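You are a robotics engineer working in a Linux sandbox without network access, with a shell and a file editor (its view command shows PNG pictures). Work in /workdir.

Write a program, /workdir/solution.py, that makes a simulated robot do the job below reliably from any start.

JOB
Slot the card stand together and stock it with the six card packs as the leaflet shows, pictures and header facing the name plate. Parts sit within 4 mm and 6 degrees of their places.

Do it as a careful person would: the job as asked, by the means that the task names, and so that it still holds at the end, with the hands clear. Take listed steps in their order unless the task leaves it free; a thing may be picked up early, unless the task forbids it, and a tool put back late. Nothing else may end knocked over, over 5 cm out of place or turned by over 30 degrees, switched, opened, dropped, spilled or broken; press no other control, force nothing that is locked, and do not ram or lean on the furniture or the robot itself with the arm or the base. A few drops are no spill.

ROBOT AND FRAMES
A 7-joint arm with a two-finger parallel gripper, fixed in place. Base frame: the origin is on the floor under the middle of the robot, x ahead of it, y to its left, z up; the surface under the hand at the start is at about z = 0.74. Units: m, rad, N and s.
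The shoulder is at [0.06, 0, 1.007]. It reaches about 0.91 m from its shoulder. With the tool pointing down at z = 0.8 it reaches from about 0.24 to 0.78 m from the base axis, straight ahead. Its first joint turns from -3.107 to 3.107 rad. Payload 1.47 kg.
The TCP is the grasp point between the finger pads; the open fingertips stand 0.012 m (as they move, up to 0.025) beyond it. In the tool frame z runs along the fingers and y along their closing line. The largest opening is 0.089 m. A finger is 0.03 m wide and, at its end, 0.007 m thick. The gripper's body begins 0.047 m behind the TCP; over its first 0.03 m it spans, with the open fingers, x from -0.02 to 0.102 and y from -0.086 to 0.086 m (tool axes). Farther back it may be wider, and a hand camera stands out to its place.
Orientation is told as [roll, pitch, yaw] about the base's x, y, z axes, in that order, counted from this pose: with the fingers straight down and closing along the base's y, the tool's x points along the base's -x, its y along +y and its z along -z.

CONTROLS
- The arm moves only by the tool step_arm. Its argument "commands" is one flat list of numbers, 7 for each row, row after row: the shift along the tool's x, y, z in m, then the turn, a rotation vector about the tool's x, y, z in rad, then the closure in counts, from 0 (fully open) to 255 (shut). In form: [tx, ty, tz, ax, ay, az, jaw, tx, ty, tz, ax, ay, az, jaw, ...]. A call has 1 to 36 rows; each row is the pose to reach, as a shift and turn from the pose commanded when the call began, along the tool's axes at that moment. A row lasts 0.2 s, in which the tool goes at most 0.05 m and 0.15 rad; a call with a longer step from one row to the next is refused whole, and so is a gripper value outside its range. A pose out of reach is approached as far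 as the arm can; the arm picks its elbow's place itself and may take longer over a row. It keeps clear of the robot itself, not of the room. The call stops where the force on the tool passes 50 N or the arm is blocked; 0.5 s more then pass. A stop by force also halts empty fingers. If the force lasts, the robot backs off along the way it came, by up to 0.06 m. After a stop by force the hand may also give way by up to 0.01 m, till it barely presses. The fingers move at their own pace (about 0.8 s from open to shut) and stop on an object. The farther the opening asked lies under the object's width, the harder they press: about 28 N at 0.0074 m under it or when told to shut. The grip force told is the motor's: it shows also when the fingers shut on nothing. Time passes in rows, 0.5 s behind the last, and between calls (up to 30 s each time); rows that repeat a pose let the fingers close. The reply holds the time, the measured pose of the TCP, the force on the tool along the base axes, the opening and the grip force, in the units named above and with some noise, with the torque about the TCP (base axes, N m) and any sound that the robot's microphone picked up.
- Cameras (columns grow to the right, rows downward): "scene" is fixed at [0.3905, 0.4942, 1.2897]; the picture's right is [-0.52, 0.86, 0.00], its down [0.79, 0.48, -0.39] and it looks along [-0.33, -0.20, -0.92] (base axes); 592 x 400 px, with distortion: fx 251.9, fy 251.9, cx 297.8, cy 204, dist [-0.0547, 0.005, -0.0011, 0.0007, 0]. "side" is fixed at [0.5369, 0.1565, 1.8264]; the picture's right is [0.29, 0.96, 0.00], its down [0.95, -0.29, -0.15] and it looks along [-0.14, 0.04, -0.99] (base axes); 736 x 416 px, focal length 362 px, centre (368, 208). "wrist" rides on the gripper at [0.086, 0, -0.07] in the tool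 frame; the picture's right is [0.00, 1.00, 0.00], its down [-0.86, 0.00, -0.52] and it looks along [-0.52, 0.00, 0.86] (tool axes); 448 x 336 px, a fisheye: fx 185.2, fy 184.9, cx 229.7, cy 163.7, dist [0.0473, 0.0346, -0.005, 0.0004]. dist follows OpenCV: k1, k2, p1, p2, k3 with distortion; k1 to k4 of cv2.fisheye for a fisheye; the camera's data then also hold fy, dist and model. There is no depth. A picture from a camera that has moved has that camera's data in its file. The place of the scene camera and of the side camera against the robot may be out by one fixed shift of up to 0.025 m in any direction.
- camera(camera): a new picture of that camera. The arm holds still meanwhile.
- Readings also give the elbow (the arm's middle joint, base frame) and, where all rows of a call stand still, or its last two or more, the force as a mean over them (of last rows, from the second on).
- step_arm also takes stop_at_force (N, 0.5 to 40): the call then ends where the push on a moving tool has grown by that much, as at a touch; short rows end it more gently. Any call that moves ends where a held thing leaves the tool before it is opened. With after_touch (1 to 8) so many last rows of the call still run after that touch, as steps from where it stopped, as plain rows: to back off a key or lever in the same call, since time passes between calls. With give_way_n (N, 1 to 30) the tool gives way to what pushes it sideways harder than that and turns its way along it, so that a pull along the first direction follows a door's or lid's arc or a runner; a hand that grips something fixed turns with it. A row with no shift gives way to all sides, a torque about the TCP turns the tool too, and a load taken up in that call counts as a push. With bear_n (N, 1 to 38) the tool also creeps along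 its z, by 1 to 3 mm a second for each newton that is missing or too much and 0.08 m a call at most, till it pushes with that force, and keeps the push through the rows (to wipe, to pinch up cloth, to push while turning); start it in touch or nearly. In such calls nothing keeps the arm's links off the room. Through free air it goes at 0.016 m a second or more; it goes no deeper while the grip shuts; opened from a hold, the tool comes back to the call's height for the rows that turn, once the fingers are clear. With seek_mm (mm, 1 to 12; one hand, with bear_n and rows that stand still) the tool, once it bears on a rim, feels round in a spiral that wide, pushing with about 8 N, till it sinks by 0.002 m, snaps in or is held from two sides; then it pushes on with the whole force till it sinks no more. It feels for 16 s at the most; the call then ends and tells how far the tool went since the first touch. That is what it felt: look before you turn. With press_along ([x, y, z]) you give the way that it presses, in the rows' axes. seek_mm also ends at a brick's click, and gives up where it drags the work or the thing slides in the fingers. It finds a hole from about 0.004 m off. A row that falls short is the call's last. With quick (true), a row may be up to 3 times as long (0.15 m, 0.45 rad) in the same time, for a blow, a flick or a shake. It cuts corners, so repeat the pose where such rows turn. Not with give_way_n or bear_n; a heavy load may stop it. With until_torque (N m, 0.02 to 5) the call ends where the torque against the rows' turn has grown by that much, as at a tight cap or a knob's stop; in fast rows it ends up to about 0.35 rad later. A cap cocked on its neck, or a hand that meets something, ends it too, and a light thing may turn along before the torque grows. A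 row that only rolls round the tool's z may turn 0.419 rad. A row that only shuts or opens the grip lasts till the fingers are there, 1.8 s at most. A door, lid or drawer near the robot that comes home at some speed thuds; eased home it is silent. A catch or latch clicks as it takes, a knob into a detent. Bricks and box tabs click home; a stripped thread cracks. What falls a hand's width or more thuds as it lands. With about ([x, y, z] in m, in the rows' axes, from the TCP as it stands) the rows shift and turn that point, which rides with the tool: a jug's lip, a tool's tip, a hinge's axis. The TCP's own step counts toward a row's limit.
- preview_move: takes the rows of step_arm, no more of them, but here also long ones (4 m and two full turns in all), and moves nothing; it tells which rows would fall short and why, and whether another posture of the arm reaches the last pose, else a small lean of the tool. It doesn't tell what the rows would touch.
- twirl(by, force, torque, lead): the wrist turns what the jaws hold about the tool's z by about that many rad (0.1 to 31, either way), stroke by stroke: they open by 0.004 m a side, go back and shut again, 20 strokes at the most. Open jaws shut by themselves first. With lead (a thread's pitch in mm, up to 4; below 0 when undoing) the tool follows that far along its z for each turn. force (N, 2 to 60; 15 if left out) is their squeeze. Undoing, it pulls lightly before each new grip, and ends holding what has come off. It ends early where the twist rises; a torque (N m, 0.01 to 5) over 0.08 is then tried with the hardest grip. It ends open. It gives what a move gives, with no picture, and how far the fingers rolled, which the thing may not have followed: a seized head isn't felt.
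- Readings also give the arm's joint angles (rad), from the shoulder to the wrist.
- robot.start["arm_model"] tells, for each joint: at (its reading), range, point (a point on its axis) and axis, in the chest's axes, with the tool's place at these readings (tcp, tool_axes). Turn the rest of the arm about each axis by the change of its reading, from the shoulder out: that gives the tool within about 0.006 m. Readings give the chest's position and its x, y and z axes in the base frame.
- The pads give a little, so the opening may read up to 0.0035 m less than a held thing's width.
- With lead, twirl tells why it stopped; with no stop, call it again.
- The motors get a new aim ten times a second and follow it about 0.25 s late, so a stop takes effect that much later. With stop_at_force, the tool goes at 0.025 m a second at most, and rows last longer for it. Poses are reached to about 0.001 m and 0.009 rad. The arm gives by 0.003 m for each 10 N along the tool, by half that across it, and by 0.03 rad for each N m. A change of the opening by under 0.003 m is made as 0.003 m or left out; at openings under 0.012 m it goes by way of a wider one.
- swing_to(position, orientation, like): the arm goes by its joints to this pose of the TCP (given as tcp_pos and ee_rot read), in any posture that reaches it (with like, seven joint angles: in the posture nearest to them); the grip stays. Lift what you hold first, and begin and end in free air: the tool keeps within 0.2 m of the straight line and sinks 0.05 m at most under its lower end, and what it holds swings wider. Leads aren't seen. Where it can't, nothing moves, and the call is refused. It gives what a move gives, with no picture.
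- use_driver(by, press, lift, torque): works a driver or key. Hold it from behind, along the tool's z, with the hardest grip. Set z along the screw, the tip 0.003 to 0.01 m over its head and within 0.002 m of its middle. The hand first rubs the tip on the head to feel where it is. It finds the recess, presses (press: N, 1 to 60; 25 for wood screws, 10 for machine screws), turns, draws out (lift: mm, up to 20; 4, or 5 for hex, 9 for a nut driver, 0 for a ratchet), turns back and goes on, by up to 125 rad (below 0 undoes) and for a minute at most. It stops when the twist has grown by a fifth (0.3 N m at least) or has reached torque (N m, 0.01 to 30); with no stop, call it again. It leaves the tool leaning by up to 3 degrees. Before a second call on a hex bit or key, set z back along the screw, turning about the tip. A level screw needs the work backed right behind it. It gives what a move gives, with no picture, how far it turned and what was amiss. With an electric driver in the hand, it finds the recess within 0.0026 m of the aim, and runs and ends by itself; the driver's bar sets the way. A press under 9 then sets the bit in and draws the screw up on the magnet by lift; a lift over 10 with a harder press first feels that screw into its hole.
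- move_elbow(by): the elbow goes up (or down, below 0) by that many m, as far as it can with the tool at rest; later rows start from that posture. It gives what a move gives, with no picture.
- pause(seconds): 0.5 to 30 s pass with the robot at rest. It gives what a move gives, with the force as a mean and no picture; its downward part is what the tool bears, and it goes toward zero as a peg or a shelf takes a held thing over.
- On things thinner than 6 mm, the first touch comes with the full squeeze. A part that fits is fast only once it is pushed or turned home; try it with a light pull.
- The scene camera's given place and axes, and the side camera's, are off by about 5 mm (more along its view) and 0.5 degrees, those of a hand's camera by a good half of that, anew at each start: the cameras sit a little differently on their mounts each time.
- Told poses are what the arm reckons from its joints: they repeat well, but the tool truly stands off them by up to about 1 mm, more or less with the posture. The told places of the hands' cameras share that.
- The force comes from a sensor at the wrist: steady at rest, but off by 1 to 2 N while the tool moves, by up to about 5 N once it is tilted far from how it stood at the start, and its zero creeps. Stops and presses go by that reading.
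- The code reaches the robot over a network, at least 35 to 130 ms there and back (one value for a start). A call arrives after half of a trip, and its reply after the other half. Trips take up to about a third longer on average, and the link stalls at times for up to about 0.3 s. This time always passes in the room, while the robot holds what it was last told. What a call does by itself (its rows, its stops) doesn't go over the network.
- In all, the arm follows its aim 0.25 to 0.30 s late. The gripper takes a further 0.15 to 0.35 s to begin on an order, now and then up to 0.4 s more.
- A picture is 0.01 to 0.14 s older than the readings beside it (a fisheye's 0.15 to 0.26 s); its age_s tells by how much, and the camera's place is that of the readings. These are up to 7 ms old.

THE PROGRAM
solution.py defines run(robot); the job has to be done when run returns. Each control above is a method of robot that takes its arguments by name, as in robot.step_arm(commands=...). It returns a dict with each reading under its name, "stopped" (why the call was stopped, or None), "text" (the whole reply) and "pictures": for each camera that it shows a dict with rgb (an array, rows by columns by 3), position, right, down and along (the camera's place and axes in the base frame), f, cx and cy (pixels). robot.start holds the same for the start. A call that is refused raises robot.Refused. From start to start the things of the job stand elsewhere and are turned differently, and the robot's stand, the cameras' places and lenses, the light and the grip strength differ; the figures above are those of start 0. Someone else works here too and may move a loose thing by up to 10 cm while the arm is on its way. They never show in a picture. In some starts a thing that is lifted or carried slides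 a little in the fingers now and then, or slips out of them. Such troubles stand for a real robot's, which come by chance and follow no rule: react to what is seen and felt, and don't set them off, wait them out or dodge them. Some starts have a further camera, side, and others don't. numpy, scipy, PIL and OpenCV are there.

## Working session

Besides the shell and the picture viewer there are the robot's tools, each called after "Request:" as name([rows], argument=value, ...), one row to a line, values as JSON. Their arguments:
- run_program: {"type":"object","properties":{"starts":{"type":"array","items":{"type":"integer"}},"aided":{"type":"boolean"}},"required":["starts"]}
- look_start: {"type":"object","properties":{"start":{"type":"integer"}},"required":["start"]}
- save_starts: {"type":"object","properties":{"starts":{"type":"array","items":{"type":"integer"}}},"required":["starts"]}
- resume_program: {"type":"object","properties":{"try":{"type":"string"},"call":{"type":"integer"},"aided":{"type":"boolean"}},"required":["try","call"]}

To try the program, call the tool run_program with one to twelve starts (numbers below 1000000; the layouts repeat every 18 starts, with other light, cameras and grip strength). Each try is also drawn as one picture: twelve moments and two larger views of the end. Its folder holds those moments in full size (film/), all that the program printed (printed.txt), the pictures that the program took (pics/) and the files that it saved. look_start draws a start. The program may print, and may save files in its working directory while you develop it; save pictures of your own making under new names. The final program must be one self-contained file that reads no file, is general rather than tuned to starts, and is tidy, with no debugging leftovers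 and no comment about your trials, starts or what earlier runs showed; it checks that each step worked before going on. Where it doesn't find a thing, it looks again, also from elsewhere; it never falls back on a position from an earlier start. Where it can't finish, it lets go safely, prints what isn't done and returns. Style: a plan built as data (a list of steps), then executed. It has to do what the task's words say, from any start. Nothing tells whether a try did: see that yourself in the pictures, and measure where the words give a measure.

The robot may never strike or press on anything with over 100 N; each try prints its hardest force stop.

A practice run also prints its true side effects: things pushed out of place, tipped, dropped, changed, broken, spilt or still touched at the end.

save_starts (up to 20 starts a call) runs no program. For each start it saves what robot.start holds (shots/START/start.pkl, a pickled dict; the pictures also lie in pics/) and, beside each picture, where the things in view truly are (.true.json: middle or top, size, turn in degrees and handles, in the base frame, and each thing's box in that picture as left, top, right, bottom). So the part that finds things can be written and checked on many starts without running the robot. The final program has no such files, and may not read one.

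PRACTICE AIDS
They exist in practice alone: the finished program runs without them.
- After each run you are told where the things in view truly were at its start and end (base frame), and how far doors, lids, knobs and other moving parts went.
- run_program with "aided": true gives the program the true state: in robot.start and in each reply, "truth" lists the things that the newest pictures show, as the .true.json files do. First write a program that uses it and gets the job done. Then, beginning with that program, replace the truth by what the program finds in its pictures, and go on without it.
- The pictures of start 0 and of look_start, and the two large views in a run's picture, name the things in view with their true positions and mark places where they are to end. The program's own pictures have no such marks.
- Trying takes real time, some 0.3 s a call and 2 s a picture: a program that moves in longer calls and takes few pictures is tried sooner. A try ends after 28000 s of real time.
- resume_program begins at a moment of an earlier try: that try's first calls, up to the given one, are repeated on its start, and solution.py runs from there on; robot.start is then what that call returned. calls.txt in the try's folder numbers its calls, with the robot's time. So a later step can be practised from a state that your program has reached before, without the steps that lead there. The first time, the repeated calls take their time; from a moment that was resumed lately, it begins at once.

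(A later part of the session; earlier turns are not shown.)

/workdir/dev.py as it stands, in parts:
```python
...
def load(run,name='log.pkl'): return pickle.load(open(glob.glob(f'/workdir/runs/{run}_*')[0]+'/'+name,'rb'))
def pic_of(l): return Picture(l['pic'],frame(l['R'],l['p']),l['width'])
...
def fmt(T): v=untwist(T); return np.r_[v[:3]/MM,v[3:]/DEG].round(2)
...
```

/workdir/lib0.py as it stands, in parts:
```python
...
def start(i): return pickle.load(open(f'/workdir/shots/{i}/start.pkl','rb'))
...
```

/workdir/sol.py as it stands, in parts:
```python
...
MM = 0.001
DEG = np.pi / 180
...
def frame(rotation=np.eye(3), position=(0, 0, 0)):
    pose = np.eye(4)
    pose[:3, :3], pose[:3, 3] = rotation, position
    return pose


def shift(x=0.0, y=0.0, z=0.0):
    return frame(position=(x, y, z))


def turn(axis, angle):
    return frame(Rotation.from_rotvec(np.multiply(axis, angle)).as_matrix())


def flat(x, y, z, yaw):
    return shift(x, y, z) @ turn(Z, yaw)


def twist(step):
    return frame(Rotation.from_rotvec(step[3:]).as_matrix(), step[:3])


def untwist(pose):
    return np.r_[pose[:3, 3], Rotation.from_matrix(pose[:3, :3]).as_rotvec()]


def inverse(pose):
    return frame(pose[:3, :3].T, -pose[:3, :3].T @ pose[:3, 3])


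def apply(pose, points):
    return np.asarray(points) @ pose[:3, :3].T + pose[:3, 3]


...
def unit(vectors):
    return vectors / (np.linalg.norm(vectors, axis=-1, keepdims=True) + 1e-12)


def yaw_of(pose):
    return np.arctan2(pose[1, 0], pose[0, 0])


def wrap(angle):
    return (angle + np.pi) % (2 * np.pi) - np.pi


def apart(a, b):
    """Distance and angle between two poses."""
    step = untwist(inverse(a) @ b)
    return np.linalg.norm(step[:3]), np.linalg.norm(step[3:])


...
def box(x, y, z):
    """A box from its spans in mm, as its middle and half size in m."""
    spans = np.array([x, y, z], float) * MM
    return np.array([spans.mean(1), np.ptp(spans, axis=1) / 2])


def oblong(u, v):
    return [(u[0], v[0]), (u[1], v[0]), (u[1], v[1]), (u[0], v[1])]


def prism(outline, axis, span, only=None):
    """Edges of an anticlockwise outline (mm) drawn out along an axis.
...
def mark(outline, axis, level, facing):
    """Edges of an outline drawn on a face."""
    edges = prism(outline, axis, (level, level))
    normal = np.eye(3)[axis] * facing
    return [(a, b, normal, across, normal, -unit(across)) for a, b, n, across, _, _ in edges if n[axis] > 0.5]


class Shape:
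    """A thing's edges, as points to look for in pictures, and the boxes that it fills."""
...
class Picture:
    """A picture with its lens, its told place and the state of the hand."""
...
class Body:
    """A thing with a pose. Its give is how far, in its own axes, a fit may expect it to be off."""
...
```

```bash
cd /workdir; cat > src/b_parts.py <<'E'

# ---------------------------------------------------------------- the robot

SHOULDER = np.array([0.06, 0.0, 1.007])
DOWN = frame(np.diag([-1.0, 1.0, -1.0]))
CAMERA = shift(0.0863, 0, -0.0687) @ turn(Y, -31.18 * DEG) @ turn(Z, 90 * DEG)
FULL_OPENING = 0.0889
LENS_CIRCLE = 222
EDGE_NOISE = 0.8
SWAY = np.r_[np.full(3, 0.4 * MM), np.full(3, 0.06 * DEG)]


def fingertip(width):
    """How far the fingertips stand beyond the TCP at an opening."""
    return np.sqrt(0.055 ** 2 - (width / 2 - 0.009) ** 2) - 0.0299


def hand_boxes(width):
    """The hand in the tool frame: each finger from its pad up, then body and wrist, and last the camera."""
    half, tip = width / 2 / MM, fingertip(width) / MM
    boxes = []
    for side in (1, -1):
        for wide, y, z in ((15.5, (0, 7), (39, 0)), (9, (7, 13.5), (39, 9.5)), (15.5, (0, 18), (52, 38)),
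                           (13, (0, 35), (72, 51))):
            boxes.append(box((-wide, wide), (side * (half + y[0]), side * (half + y[1])), (tip - z[0], tip - z[1])))
        boxes.append(box((-8, 8), (side * 30, side * (52 + 0.78 * half)), (-85, -33 - 0.3 * half)))
    return np.array(boxes + [box((-27, 27), (-52, 52), (-90, -45)), box((-36, 36), (-52, 52), (-150, -90)),
                             box((-58, -30), (-22, 22), (-123, -81)), box((-52, 52), (-52, 52), (-290, -150)),
                             box((70, 113), (-14, 14), (-102, -62)), box((30, 80), (-7, 7), (-135, -88))])


def reach_left(tool):
    """How much farther the arm could stretch at this pose."""
    wrist = tool[:3, 3] - 0.247 * tool[:3, 2] - SHOULDER
    along = wrist @ tool[:3, 2]
    return 0.6488 - np.hypot(along, np.linalg.norm(wrist - along * tool[:3, 2]) - 0.076)


# ---------------------------------------------------------------- the kit (mm)

TABLE, MAT = 0.740, 0.746
PLY = (-2.5, 2.5)
SLOT_ROWS = (-52.5, -17.5, 17.5, 52.5)
STEP_TOPS = (42, 76, 110, 144)


def notch(middle, mouth, floor):
    """A slot with a chamfered mouth, as it is met going anticlockwise round a panel."""
    way = np.sign(floor - mouth)
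    half = [(4.7, mouth), (3.2, mouth + 3 * way), (3.2, floor)]
    return [(middle - way * w, v) for w, v in half] + [(middle + way * w, v) for w, v in half[::-1]]


def side_shape(inward):
    outline = [(-65, 11.5), (-55, 11.5), (-55, 0), (55, 0), (55, 11.5), (65, 11.5)]
    boxes, edges = [box(PLY, (-55, 55), (0, 12))], []
    for row, top in zip(SLOT_ROWS[::-1], STEP_TOPS[::-1]):
        outline += [(min(row + 13.1, 65), top), *notch(row, top, top - 16), (max(row - 12.4, -65), top)]
        boxes.append(box(PLY, (row - 12.4, 65), (max(top - 34, 11.5), top)))
        if top > STEP_TOPS[0]:
            boxes.append(box(PLY, (row - 17, row), (top - 34, top - 17)))
            ledge = sorted((2.5 * inward, 9.5 * inward)), (row - 28.5, row - 6.5), (top - 64, top - 59)
            boxes.append(box(*ledge))
            edges += prism(oblong(*ledge[:2]), 2, ledge[2], lambda at: abs(at[0]) > 4 and at[2] > top - 60)
    return Shape(edges + prism(outline, 0, PLY), boxes, spacing=0.002)


def panel_shape(height, depth, arch=0):
    top = [(80 * np.cos(a), height + arch * np.sin(a)) for a in np.linspace(0, np.pi, 15)] if arch else []
    outline = [(-98, 0), *notch(-85, 0, depth), *notch(85, 0, depth), (98, 0), (98, height), *top, (-98, height)]
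    boxes = [box((-98, 98), PLY, (0, height))]
    boxes += [box((-x, x), PLY, (height, z - 0.3)) for x, z in top[1:7]]
    return Shape(prism([(z, x) for x, z in outline[::-1]], 1, PLY), boxes)


def block_shape(*blocks, marks=(), only=None):
    edges = [edge for x, y, z in blocks for edge in prism(oblong(x, y), 2, z, only)]
    return Shape(edges + list(marks), [box(*block) for block in blocks])


PLINTH = block_shape(((-105, 105), (-75, 75), (-18, 0)), only=lambda at: at[2] > -5 and at[1] > -70,
                     marks=[edge for x in (-85, 85) for edge in mark(oblong((x - 3.2, x + 3.2), (-56, 56)), 2, 0, 1)])
LEFT_SIDE, RIGHT_SIDE = side_shape(1), side_shape(-1)
LOW_RAIL, TALL_RAIL, HEADER = panel_shape(38, 12.5), panel_shape(72, 46.5), panel_shape(100, 46.5, arch=25)
SHELF = block_shape(((-81, 81), (-14.5, 14.5), (0, 3)), ((-1.5, 1.5), (-14.5, 14.5), (3, 53)))
PACK = block_shape(((-38, 38), (-10, 10), (-38, 38)))
RACK = block_shape(((-60, 60), (-14, 264), (0, 18)), only=lambda at: at[2] > 10)
LEAFLET = block_shape(((-211, 211), (0, 303), (-4, 0)))

# Places in the frame of the rack, whose origin lies on the mat under the first slot.
RACK_SLOTS = {
    "low rail": (LOW_RAIL, flat(0, 0, 0.006, 0)),
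    "front tall rail": (TALL_RAIL, flat(0, 0.045, 0.006, 0)),
    "back tall rail": (TALL_RAIL, flat(0, 0.090, 0.006, 0)),
    "left side": (LEFT_SIDE, flat(0, 0.140, 0.006, -90 * DEG)),
    "right side": (RIGHT_SIDE, flat(0, 0.195, 0.006, -90 * DEG)),
    "header": (HEADER, flat(0, 0.250, 0.006, 0)),
}
LEAFLET_PLACE = shift(0.252, 0.315, 0.003) @ turn(X, 60 * DEG)
MAT_SPAN = ((-137, 637), (-47, 510))

E
cat > src/e_motion.py <<'E'

# ---------------------------------------------------------------- room for the hand

class Room:
    """The boxes that the hand has to keep clear of."""

    def __init__(self, bodies):
        self.names = [body.name for body in bodies for _ in body.shape.boxes]
        self.axes = np.array([body.pose[:3, :3] for body in bodies for _ in body.shape.boxes])
        self.middles = np.concatenate([apply(body.pose, body.shape.boxes[:, 0]) for body in bodies])
        self.halves = np.concatenate([body.shape.boxes[:, 1] for body in bodies])

    def gap(self, pose, boxes, enough=0.03):
        """The least distance between these boxes and the room; below zero where they overlap."""
        spans = self.middles - apply(pose, boxes[:, 0])[:, None]
        outside = np.maximum(np.abs(np.einsum("nmj,mjk->nmk", spans, self.axes)) - self.halves, 0)
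        mine, theirs = np.nonzero(np.linalg.norm(outside, axis=2) - np.linalg.norm(boxes[:, 1], axis=1)[:, None] < enough)
        if not len(mine):
            return enough
        other = np.einsum("ji,pjk->pki", pose[:3, :3], self.axes[theirs])
        own = np.broadcast_to(np.eye(3), other.shape)
        axes = np.concatenate([own, other, np.cross(own[:, :, None], other[:, None]).reshape(-1, 9, 3)], axis=1)
        length = np.linalg.norm(axes, axis=2)
        distance = np.abs(np.einsum("paj,pj->pa", axes, spans[mine, theirs] @ pose[:3, :3]))
        distance -= np.einsum("paj,pj->pa", np.abs(axes), boxes[mine, 1])
        distance -= np.einsum("pak,pk->pa", np.abs(np.einsum("paj,pkj->pak", axes, other)), self.halves[theirs])
        return min(enough, np.where(length > 0.05, distance / (length + 1e-9), -1).max(1).min())


def to_polar(tool):
    """A tool pose as radius, bearing and height, its lean and its spin, the last two as the arm sees them."""
    x, y, _ = tool[:3, 3] - SHOULDER
    bearing = np.arctan2(y, x)
    rotation = turn(Z, -bearing) @ tool @ DOWN
    axis = np.cross(Z, rotation[:3, 2])
    lean = unit(axis) * np.arctan2(np.linalg.norm(axis), rotation[2, 2])
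    spin = wrap(yaw_of(turn(lean, -1) @ rotation) - np.pi)
    return np.array([np.hypot(x, y), bearing, tool[2, 3], lean[0], lean[1], spin])


def from_polar(polar):
    radius, bearing, height, lean_x, lean_y, spin = polar
    return flat(SHOULDER[0], 0, height, bearing) @ shift(radius) @ turn((lean_x, lean_y, 0), 1) @ turn(Z, spin + np.pi) @ DOWN


def within_reach(polar, spare=0.01):
    """The pose, drawn in towards the shoulder as far as the arm needs."""
    polar = np.array(polar)
    while reach_left(from_polar(polar)) < spare and polar[0] > 0.3:
        polar[0] -= 0.003
    return from_polar(polar)


def line(start, end, stride=0.02):
    """Poses along the straight way from one pose to another."""
    distance, angle = apart(start, end)
    count = int(max(distance / stride, angle / (4 * stride))) + 1
    step = untwist(inverse(start) @ end)
    return [start @ twist(step * k / count) for k in range(1, count + 1)]


def arch_over(start, end, height, spin_from):
    """Poses that rise to a height, cross round the shoulder and come down; the wrist stays within its turn."""
    first, last = to_polar(start), to_polar(end)
    first[5] = spin_from
    spare = min(0.01, reach_left(start), reach_left(end)) - 1e-4
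    corners = [first, first.copy(), last.copy(), last]
    corners[1][2], corners[2][2] = max(height, first[2]), max(height, last[2])
    if height < max(first[2], last[2]):
        corners[1][2], corners[2][2] = max(height, first[2]), max(height, last[2])
    poses = []
    for a, b in zip(corners, corners[1:]):
        count = int(np.linalg.norm((b - a) * (1, 0.65, 1, 0.25, 0.25, 0.18)) / 0.02 + 0.9)
        poses += [within_reach(a + (b - a) * k / count, spare) for k in range(1, count + 1)]
    return poses + [end]


def route(room, boxes, start, end, spin_from, margin=0.02):
    """The lowest way between two poses that keeps these boxes of the tool frame clear of the room."""
    near_start, near_end = (min(margin, room.gap(pose, boxes)) - 0.5 * MM for pose in (start, end))
    for height in np.arange(min(start[2, 3], end[2, 3]), 1.2, 0.02):
        poses = arch_over(start, end, height, spin_from)
        needs = [min(margin, near_start + 0.15 * apart(pose, start)[0], near_end + 0.15 * apart(pose, end)[0]) for pose in poses]
        if all(room.gap(pose, boxes) >= need for pose, need in zip(poses, needs)):
            return poses
    return None


# ---------------------------------------------------------------- the arm

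class Trouble(Exception):
    """A step did not go as it should."""


class Arm:
    """Moves the tool, keeps track of where it was told to be, and takes the wrist pictures."""

    def __init__(self, robot):
        self.robot = robot
        self.jaw = 0.0
        self.bias = np.zeros(3)
        self.note(robot.start)
        self.aim = self.tool

    def note(self, reply):
        self.reading, self.width = reply, reply["width"]
        rotation = Rotation.from_euler("xyz", reply["ee_rot"]).as_matrix()
        self.tool = frame(rotation, reply["tcp_pos"] + self.bias) @ DOWN

    @property
    def spin(self):
        """The wrist's spin as in to_polar, but counted on past half a turn where the last joint is."""
        joint = -self.reading["joint angles"][6]
        return joint + wrap(to_polar(self.aim)[5] - joint)

    def rows(self, poses):
        back = inverse(self.aim)
        return [float(v) for pose in poses for v in (*untwist(back @ pose), self.jaw)]

    def send(self, poses, **options):
        """One call. Gives why it stopped, or None."""
        self.note(self.robot.step_arm(commands=self.rows(poses), **options))
        distance, angle = apart(self.tool, poses[-1])
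        short = distance > 0.004 or angle > 0.03
        self.aim = self.tool if short or self.reading["stopped"] else poses[-1]
        return self.reading["stopped"] or ("fell short" if short else None)

    def follow(self, poses, speed):
        """Goes through the poses, easing in and out, at most at this speed in m/s."""
        poses = [self.aim, *poses]
        steps = [untwist(inverse(a) @ b) for a, b in zip(poses, poses[1:])]
        marks = np.cumsum([0] + [max(np.linalg.norm(s[:3]), 0.2 * np.linalg.norm(s[3:]), 1e-6) for s in steps])
        stride, at, rows = 0.0, 0.0, []
        while at < marks[-1]:
            k = np.searchsorted(marks, at, "right") - 1
            top = min(0.2 * speed, 0.14 * (marks[k + 1] - marks[k]) / (np.linalg.norm(steps[k][3:]) + 1e-9), 0.028)
            stride = min(top, stride + 0.008, 0.004 + np.sqrt(0.012 * (marks[-1] - at)))
            at = min(at + stride, marks[-1])
            k = min(np.searchsorted(marks, at, "right") - 1, len(steps) - 1)
            rows.append(poses[k] @ twist(steps[k] * (at - marks[k]) / (marks[k + 1] - marks[k])))
        for first in range(0, len(rows), 36):
            stopped = self.send(rows[first:first + 36])
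            if stopped:
                raise Trouble(f"the move stopped: {stopped}")

    def move(self, pose, speed=0.1):
        self.follow([pose], speed)

    def feel(self, pose, force, speed=0.02):
        """Goes straight to the pose unless it meets this force; tells whether it did."""
        poses = line(self.aim, pose, 0.2 * speed)
        for first in range(0, len(poses), 36):
            stopped = self.send(poses[first:first + 36], stop_at_force=force)
            if stopped and "left the tool" in stopped:
                raise Trouble("it slipped out of the fingers")
            if stopped:
                return True
        return False

    def open_to(self, width):
        self.jaw = float(np.clip(255 * (1 - width / FULL_OPENING), 0, 255))
        self.send([self.aim] * 2)

    def look(self, mount):
        data = self.robot.camera(camera="wrist")["pictures"]["wrist"]
        picture = Picture(data, width=self.width)
        picture.tool = picture.told @ inverse(CAMERA)
        picture.pose = picture.told @ mount.local
        self.bias = picture.tool[:3, 3] - self.reading["tcp_pos"]
        self.aim = self.tool = picture.tool
        return picture

E
python3 - <<'E'
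import re
s=open('/workdir/src/e_motion.py').read()
s=s.replace("""    if height < max(first[2], last[2]):
        corners[1][2], corners[2][2] = max(height, first[2]), max(height, last[2])
""","")
open('/workdir/src/e_motion.py','w').write(s)
E
cat > build.sh <<'E'
#!/bin/bash
cd /workdir; cat src/[a-y]_*.py > solution.py; for f in "$@"; do cat src/$f >> solution.py; done; python3 -c "import ast;ast.parse(open('solution.py').read())"
E
chmod +x build.sh
cat > src/z_collect.py <<'E'

import pickle
def camera_pose(eye, target, spin):
    """tool pose whose camera at eye looks at target; spin as in to_polar"""
    along = unit(np.subtract(target, eye))
    bearing = np.arctan2(eye[1], eye[0] - SHOULDER[0])
    up = -turn(Z, bearing + spin)[:3, 0]
    down = unit(up - along * (up @ along))
    return frame(np.array([np.cross(down, along), down, along]).T, eye) @ inverse(CAMERA)

def run(robot):
    arm = Arm(robot); mount = Body('m', None, np.eye(4)); log = []
    _cam = robot.camera
    raw = {}
    def cam(**k):
        r = _cam(**k); raw['r'] = r; return r
    robot.camera = cam
    def shot(tag):
        p = arm.look(mount); log.append(dict(tag=tag, pic=raw['r']['pictures']['wrist'], R=p.tool[:3,:3], p=p.tool[:3,3], width=p.width, q=arm.reading['joint angles'], tcp=arm.reading['tcp_pos'], truth=raw['r'].get('truth')))
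    T = robot.start['truth']
    lr = [t for t in T if t['name'] == 'low rail'][0]; pl = [t for t in T if 'plinth' in t['name']][0]
    K = flat(*lr['centre'][:2], MAT, lr['yaw'] * DEG)
    def go(tag, eye, target, spin):
        pose = within_reach(to_polar(camera_pose(np.array(eye), target, spin * DEG)))
        try:
            arm.follow(arch_over(arm.aim, pose, 0.99, arm.spin), 0.14)
        except Trouble as e:
            print(tag, e, to_polar(pose).round(2), arm.reading['joint angles'])
        err = untwist(inverse(pose) @ arm.tool)
        shot(tag)
        if np.abs(err[:3]).max() > .0015 or np.abs(err[3:]).max() > .006: print(tag, 'err', err.round(4), arm.reading['joint angles'])
    arm.open_to(0.004)
    c = apply(K, (0.25, 0.23, 0)); b = np.arctan2(c[1], c[0] - .06)
    e = SHOULDER + turn(Z, b)[:3, 0] * 0.44; e[2] = 1.2
    go('over', e, e - Z, 0)
    P = np.array(pl['centre'])
    for spin in (100, 0, -100):
        d = turn(Z, np.arctan2(P[1], P[0] - .06) + spin * DEG)[:3, 0]
        go('plinth', P + 0.27 * Z + 0.1 * d, P, spin)
    for x, y, z, tx, ty, spin in ((-0.06, 0.05, .36, 0.03, 0.1, 0), (0.15, 0.24, .36, 0.15, 0.2, 0), (0.40, 0.27, .34, 0.45, 0.25, 0), (0.66, 0.2, .34, 0.56, 0.18, 0), (0.62, -0.02, .34, 0.56, 0.06, 0), (0.40, 0.0, .34, 0.46, 0.08, 0)):
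        go('survey', apply(K, (x, y, z)), apply(K, (tx, ty, 0)), spin)
    print('t', arm.reading['t'], arm.reading['joint angles'], arm.reading['elbow'])
    pickle.dump(log, open('log.pkl', 'wb'))
E
./build.sh z_collect.py; python3 -c "
from dev import *
print(CAMERA); l=load('004')[3]; p=pic_of(l); print(fmt(inverse(p.tool)@p.told@inverse(CAMERA)))
T=flat(.4,.3,1,.3)@turn(X,.3)@DOWN; print(to_polar(T), fmt(inverse(T)@from_polar(to_polar(T))))"
```

```text
[[ 0.    -0.856 -0.518  0.086]
 [ 1.     0.     0.     0.   ]
 [ 0.    -0.518  0.856 -0.069]
 [ 0.     0.     0.     1.   ]]
[-0.31 -0.65 -0.03  0.03  0.02  0.12]
[ 0.453  0.723  1.     0.274 -0.123  2.719] [ 0. -0.  0.  0.  0.  0.]
```

Request:
run_program(starts=[2], aided=true)

```text
start 2: the program ran to its end; ended at 42 s after 21 calls; force stops 0; side effects: none; picture: runs/009_start2/film.png
truly, at the start (base frame, m): stand plinth middle [0.53, 0.276, 0.755], turned -45.0 degrees; stepped side middle [0.365, 0.464, 0.824], turned -135.0 degrees; stepped side middle [0.409, 0.508, 0.824], turned -135.0 degrees; low rail middle [0.269, 0.368, 0.771], turned -45.0 degrees; tall rail middle [0.301, 0.4, 0.788], turned -45.0 degrees; tall rail middle [0.332, 0.431, 0.788], turned -45.0 degrees; header panel middle [0.445, 0.544, 0.814], turned -45.0 degrees; divided shelf middle [0.764, 0.156, 0.772], turned -45.0 degrees; strawberry card pack middle [0.758, -0.031, 0.784], turned 110.0 degrees; strawberry card pack middle [0.731, -0.146, 0.75], turned -157.0 degrees; divided shelf middle [0.802, 0.035, 0.772], turned 145.0 degrees; sunflower card pack middle [0.887, 0.194, 0.784], turned -26.0 degrees; sunflower card pack middle [0.632, -0.038, 0.784], turned -79.0 degrees; divided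 shelf middle [0.629, 0.375, 0.772], turned -45.0 degrees; rose card pack middle [0.672, 0.148, 0.784], turned -42.0 degrees; rose card pack middle [0.692, 0.035, 0.784], turned 120.0 degrees
truly, at the end (base frame, m): stand plinth middle [0.53, 0.276, 0.755], turned -45.0 degrees; stepped side middle [0.365, 0.464, 0.824], turned -135.0 degrees; stepped side middle [0.409, 0.508, 0.824], turned -135.0 degrees; low rail middle [0.269, 0.368, 0.771], turned -45.0 degrees; tall rail middle [0.301, 0.4, 0.788], turned -45.0 degrees; tall rail middle [0.332, 0.431, 0.788], turned -45.0 degrees; header panel middle [0.445, 0.544, 0.814], turned -45.0 degrees; divided shelf middle [0.764, 0.156, 0.772], turned -45.0 degrees; strawberry card pack middle [0.758, -0.031, 0.784], turned 110.0 degrees; strawberry card pack middle [0.731, -0.146, 0.75], turned -157.0 degrees; divided shelf middle [0.802, 0.035, 0.772], turned 145.0 degrees; sunflower card pack middle [0.887, 0.194, 0.784], turned -26.0 degrees; sunflower card pack middle [0.632, -0.038, 0.784], turned -79.0 degrees; divided shelf middle [0.629, 0.375, 0.772], turned -45.0 degrees; rose card pack middle [0.672, 0.148, 0.784], turned -42.0 degrees; rose card pack middle [0.692, 0.035, 0.784], turned 120.0 degrees
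survey err [ 0.0005 -0.0001  0.0016  0.0055  0.0003  0.0035] [0.771, 0.127, -0.047, 1.934, 0.009, 0.648, -0.007]
survey err [-0.0001 -0.0002  0.0001  0.0011 -0.0024 -0.0086] [0.627, 0.438, -0.284, 1.655, -0.045, 0.517, -0.002]
t 41.9 [0.171, -0.234, 0.098, 2.681, 0.431, -0.147, -0.353] [0.042, 0.002, 1.3039]
```

```bash
cd /workdir && ls && cat src/a_geometry.py src/b_parts.py
```

```text
A3.pkl
base.py
build.sh
dev.py
lib0.py
meas.py
mount3.pkl
pics
runs
sheet.py
shots
sol.py
solution.py
src
start0
t1.py
t2.py
v
"""Slots the card stand together and stocks it with the six card packs."""
import itertools

import cv2
import numpy as np
from scipy.spatial.transform import Rotation

MM = 0.001
DEG = np.pi / 180
X, Y, Z = np.eye(3)


# ---------------------------------------------------------------- poses

def frame(rotation=np.eye(3), position=(0, 0, 0)):
    pose = np.eye(4)
    pose[:3, :3], pose[:3, 3] = rotation, position
    return pose


def shift(x=0.0, y=0.0, z=0.0):
    return frame(position=(x, y, z))


def turn(axis, angle):
    return frame(Rotation.from_rotvec(np.multiply(axis, angle)).as_matrix())


def flat(x, y, z, yaw):
    return shift(x, y, z) @ turn(Z, yaw)


def twist(step):
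    return frame(Rotation.from_rotvec(step[3:]).as_matrix(), step[:3])


def untwist(pose):
    return np.r_[pose[:3, 3], Rotation.from_matrix(pose[:3, :3]).as_rotvec()]


def inverse(pose):
    return frame(pose[:3, :3].T, -pose[:3, :3].T @ pose[:3, 3])


def apply(pose, points):
    return np.asarray(points) @ pose[:3, :3].T + pose[:3, 3]


def moved(pose, offset):
    return shift(*offset) @ pose


def unit(vectors):
    return vectors / (np.linalg.norm(vectors, axis=-1, keepdims=True) + 1e-12)


def yaw_of(pose):
    return np.arctan2(pose[1, 0], pose[0, 0])


def wrap(angle):
    return (angle + np.pi) % (2 * np.pi) - np.pi


def apart(a, b):
    """Distance and angle between two poses."""
    step = untwist(inverse(a) @ b)
    return np.linalg.norm(step[:3]), np.linalg.norm(step[3:])


# ---------------------------------------------------------------- shapes

def box(x, y, z):
    """A box from its spans in mm, as its middle and half size in m."""
    spans = np.array([x, y, z], float) * MM
    return np.array([spans.mean(1), np.ptp(spans, axis=1) / 2])


def oblong(u, v):
    return [(u[0], v[0]), (u[1], v[0]), (u[1], v[1]), (u[0], v[1])]


def prism(outline, axis, span, only=None):
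    """Edges of an anticlockwise outline (mm) drawn out along an axis.

    An edge is its two ends and, for each of its faces, the normal and the way across.
    """
    w, u, v = np.roll(np.eye(3), -axis, axis=0)
    ring = [(a * u + b * v) * MM for a, b in outline]
    low, high = (w * s * MM for s in span)
    edges = []
    for k, here in enumerate(ring):
        before, after = ring[k - 1], ring[(k + 1) % len(ring)]
        out, last = unit(np.cross(after - here, w)), unit(np.cross(here - before, w))
        depth = -out * min(np.ptp(np.array(ring) @ out), 0.03)
        edges.append((here + high, after + high, w, depth, out, low - high))
        edges.append((here + low, after + low, -w, depth, out, high - low))
        if np.cross(last, out) @ w > 0.5:
            edges.append((here + low, here + high, last, before - here, out, after - here))
    return [e for e in edges if only is None or only((e[0] + e[1]) / 2 / MM)]


def mark(outline, axis, level, facing):
    """Edges of an outline drawn on a face."""
    edges = prism(outline, axis, (level, level))
    normal = np.eye(3)[axis] * facing
    return [(a, b, normal, across, normal, -unit(across)) for a, b, n, across, _, _ in edges if n[axis] > 0.5]


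class Shape:
    """A thing's edges, as points to look for in pictures, and the boxes that it fills."""

    def __init__(self, edges, boxes, spacing=0.003):
        self.boxes = np.array(boxes)
        rows = []
        for a, b, *faces in edges:
            length = np.linalg.norm(b - a)
            count = max(1, int((length - 0.003) / spacing))
            for at in length / 2 + (np.arange(count) - (count - 1) / 2) * spacing:
                rows.append([a + unit(b - a) * at, unit(b - a), *faces])
        rows = np.array(rows).reshape(-1, 6, 3)
        self.points, self.tangents = rows[:, 0], rows[:, 1]
        self.normals, self.across = rows[:, [2, 4]], rows[:, [3, 5]]


# ---------------------------------------------------------------- the robot

SHOULDER = np.array([0.06, 0.0, 1.007])
DOWN = frame(np.diag([-1.0, 1.0, -1.0]))
CAMERA = shift(0.0863, 0, -0.0687) @ turn(Y, -31.18 * DEG) @ turn(Z, 90 * DEG)
FULL_OPENING = 0.0889
LENS_CIRCLE = 222
EDGE_NOISE = 0.8
SWAY = np.r_[np.full(3, 0.4 * MM), np.full(3, 0.06 * DEG)]


def fingertip(width):
    """How far the fingertips stand beyond the TCP at an opening."""
    return np.sqrt(0.055 ** 2 - (width / 2 - 0.009) ** 2) - 0.0299


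def hand_boxes(width):
    """The hand in the tool frame: each finger from its pad up, then body and wrist, and last the camera."""
    half, tip = width / 2 / MM, fingertip(width) / MM
    boxes = []
    for side in (1, -1):
        for wide, y, z in ((15.5, (0, 7), (39, 0)), (9, (7, 13.5), (39, 9.5)), (15.5, (0, 18), (52, 38)),
                           (13, (0, 35), (72, 51))):
            boxes.append(box((-wide, wide), (side * (half + y[0]), side * (half + y[1])), (tip - z[0], tip - z[1])))
        boxes.append(box((-8, 8), (side * 30, side * (52 + 0.78 * half)), (-85, -33 - 0.3 * half)))
    return np.array(boxes + [box((-27, 27), (-52, 52), (-90, -45)), box((-36, 36), (-52, 52), (-150, -90)),
                             box((-58, -30), (-22, 22), (-123, -81)), box((-52, 52), (-52, 52), (-290, -150)),
                             box((70, 113), (-14, 14), (-102, -62)), box((30, 80), (-7, 7), (-135, -88))])


def reach_left(tool):
    """How much farther the arm could stretch at this pose."""
    wrist = tool[:3, 3] - 0.247 * tool[:3, 2] - SHOULDER
    along = wrist @ tool[:3, 2]
    return 0.6488 - np.hypot(along, np.linalg.norm(wrist - along * tool[:3, 2]) - 0.076)


# ---------------------------------------------------------------- the kit (mm)

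TABLE, MAT = 0.740, 0.746
PLY = (-2.5, 2.5)
SLOT_ROWS = (-52.5, -17.5, 17.5, 52.5)
STEP_TOPS = (42, 76, 110, 144)


def notch(middle, mouth, floor):
    """A slot with a chamfered mouth, as it is met going anticlockwise round a panel."""
    way = np.sign(floor - mouth)
    half = [(4.7, mouth), (3.2, mouth + 3 * way), (3.2, floor)]
    return [(middle - way * w, v) for w, v in half] + [(middle + way * w, v) for w, v in half[::-1]]


def side_shape(inward):
    outline = [(-65, 11.5), (-55, 11.5), (-55, 0), (55, 0), (55, 11.5), (65, 11.5)]
    boxes, edges = [box(PLY, (-55, 55), (0, 12))], []
    for row, top in zip(SLOT_ROWS[::-1], STEP_TOPS[::-1]):
        outline += [(min(row + 13.1, 65), top), *notch(row, top, top - 16), (max(row - 12.4, -65), top)]
        boxes.append(box(PLY, (row - 12.4, 65), (max(top - 34, 11.5), top)))
        if top > STEP_TOPS[0]:
            boxes.append(box(PLY, (row - 17, row), (top - 34, top - 17)))
            ledge = sorted((2.5 * inward, 9.5 * inward)), (row - 28.5, row - 6.5), (top - 64, top - 59)
            boxes.append(box(*ledge))
            edges += prism(oblong(*ledge[:2]), 2, ledge[2], lambda at: abs(at[0]) > 4 and at[2] > top - 60)
    return Shape(edges + prism(outline, 0, PLY), boxes, spacing=0.002)


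def panel_shape(height, depth, arch=0):
    top = [(80 * np.cos(a), height + arch * np.sin(a)) for a in np.linspace(0, np.pi, 15)] if arch else []
    outline = [(-98, 0), *notch(-85, 0, depth), *notch(85, 0, depth), (98, 0), (98, height), *top, (-98, height)]
    boxes = [box((-98, 98), PLY, (0, height))]
    boxes += [box((-x, x), PLY, (height, z - 0.3)) for x, z in top[1:7]]
    return Shape(prism([(z, x) for x, z in outline[::-1]], 1, PLY), boxes)


def block_shape(*blocks, marks=(), only=None):
    edges = [edge for x, y, z in blocks for edge in prism(oblong(x, y), 2, z, only)]
    return Shape(edges + list(marks), [box(*block) for block in blocks])


PLINTH = block_shape(((-105, 105), (-75, 75), (-18, 0)), only=lambda at: at[2] > -5 and at[1] > -70,
                     marks=[edge for x in (-85, 85) for edge in mark(oblong((x - 3.2, x + 3.2), (-56, 56)), 2, 0, 1)])
LEFT_SIDE, RIGHT_SIDE = side_shape(1), side_shape(-1)
LOW_RAIL, TALL_RAIL, HEADER = panel_shape(38, 12.5), panel_shape(72, 46.5), panel_shape(100, 46.5, arch=25)
SHELF = block_shape(((-81, 81), (-14.5, 14.5), (0, 3)), ((-1.5, 1.5), (-14.5, 14.5), (3, 53)))
PACK = block_shape(((-38, 38), (-10, 10), (-38, 38)))
RACK = block_shape(((-60, 60), (-14, 264), (0, 18)), only=lambda at: at[2] > 10)
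LEAFLET = block_shape(((-211, 211), (0, 303), (-4, 0)))

# Places in the frame of the rack, whose origin lies on the mat under the first slot.
RACK_SLOTS = {
    "low rail": (LOW_RAIL, flat(0, 0, 0.006, 0)),
    "front tall rail": (TALL_RAIL, flat(0, 0.045, 0.006, 0)),
    "back tall rail": (TALL_RAIL, flat(0, 0.090, 0.006, 0)),
    "left side": (LEFT_SIDE, flat(0, 0.140, 0.006, -90 * DEG)),
    "right side": (RIGHT_SIDE, flat(0, 0.195, 0.006, -90 * DEG)),
    "header": (HEADER, flat(0, 0.250, 0.006, 0)),
}
LEAFLET_PLACE = shift(0.252, 0.315, 0.003) @ turn(X, 60 * DEG)
MAT_SPAN = ((-137, 637), (-47, 510))
```

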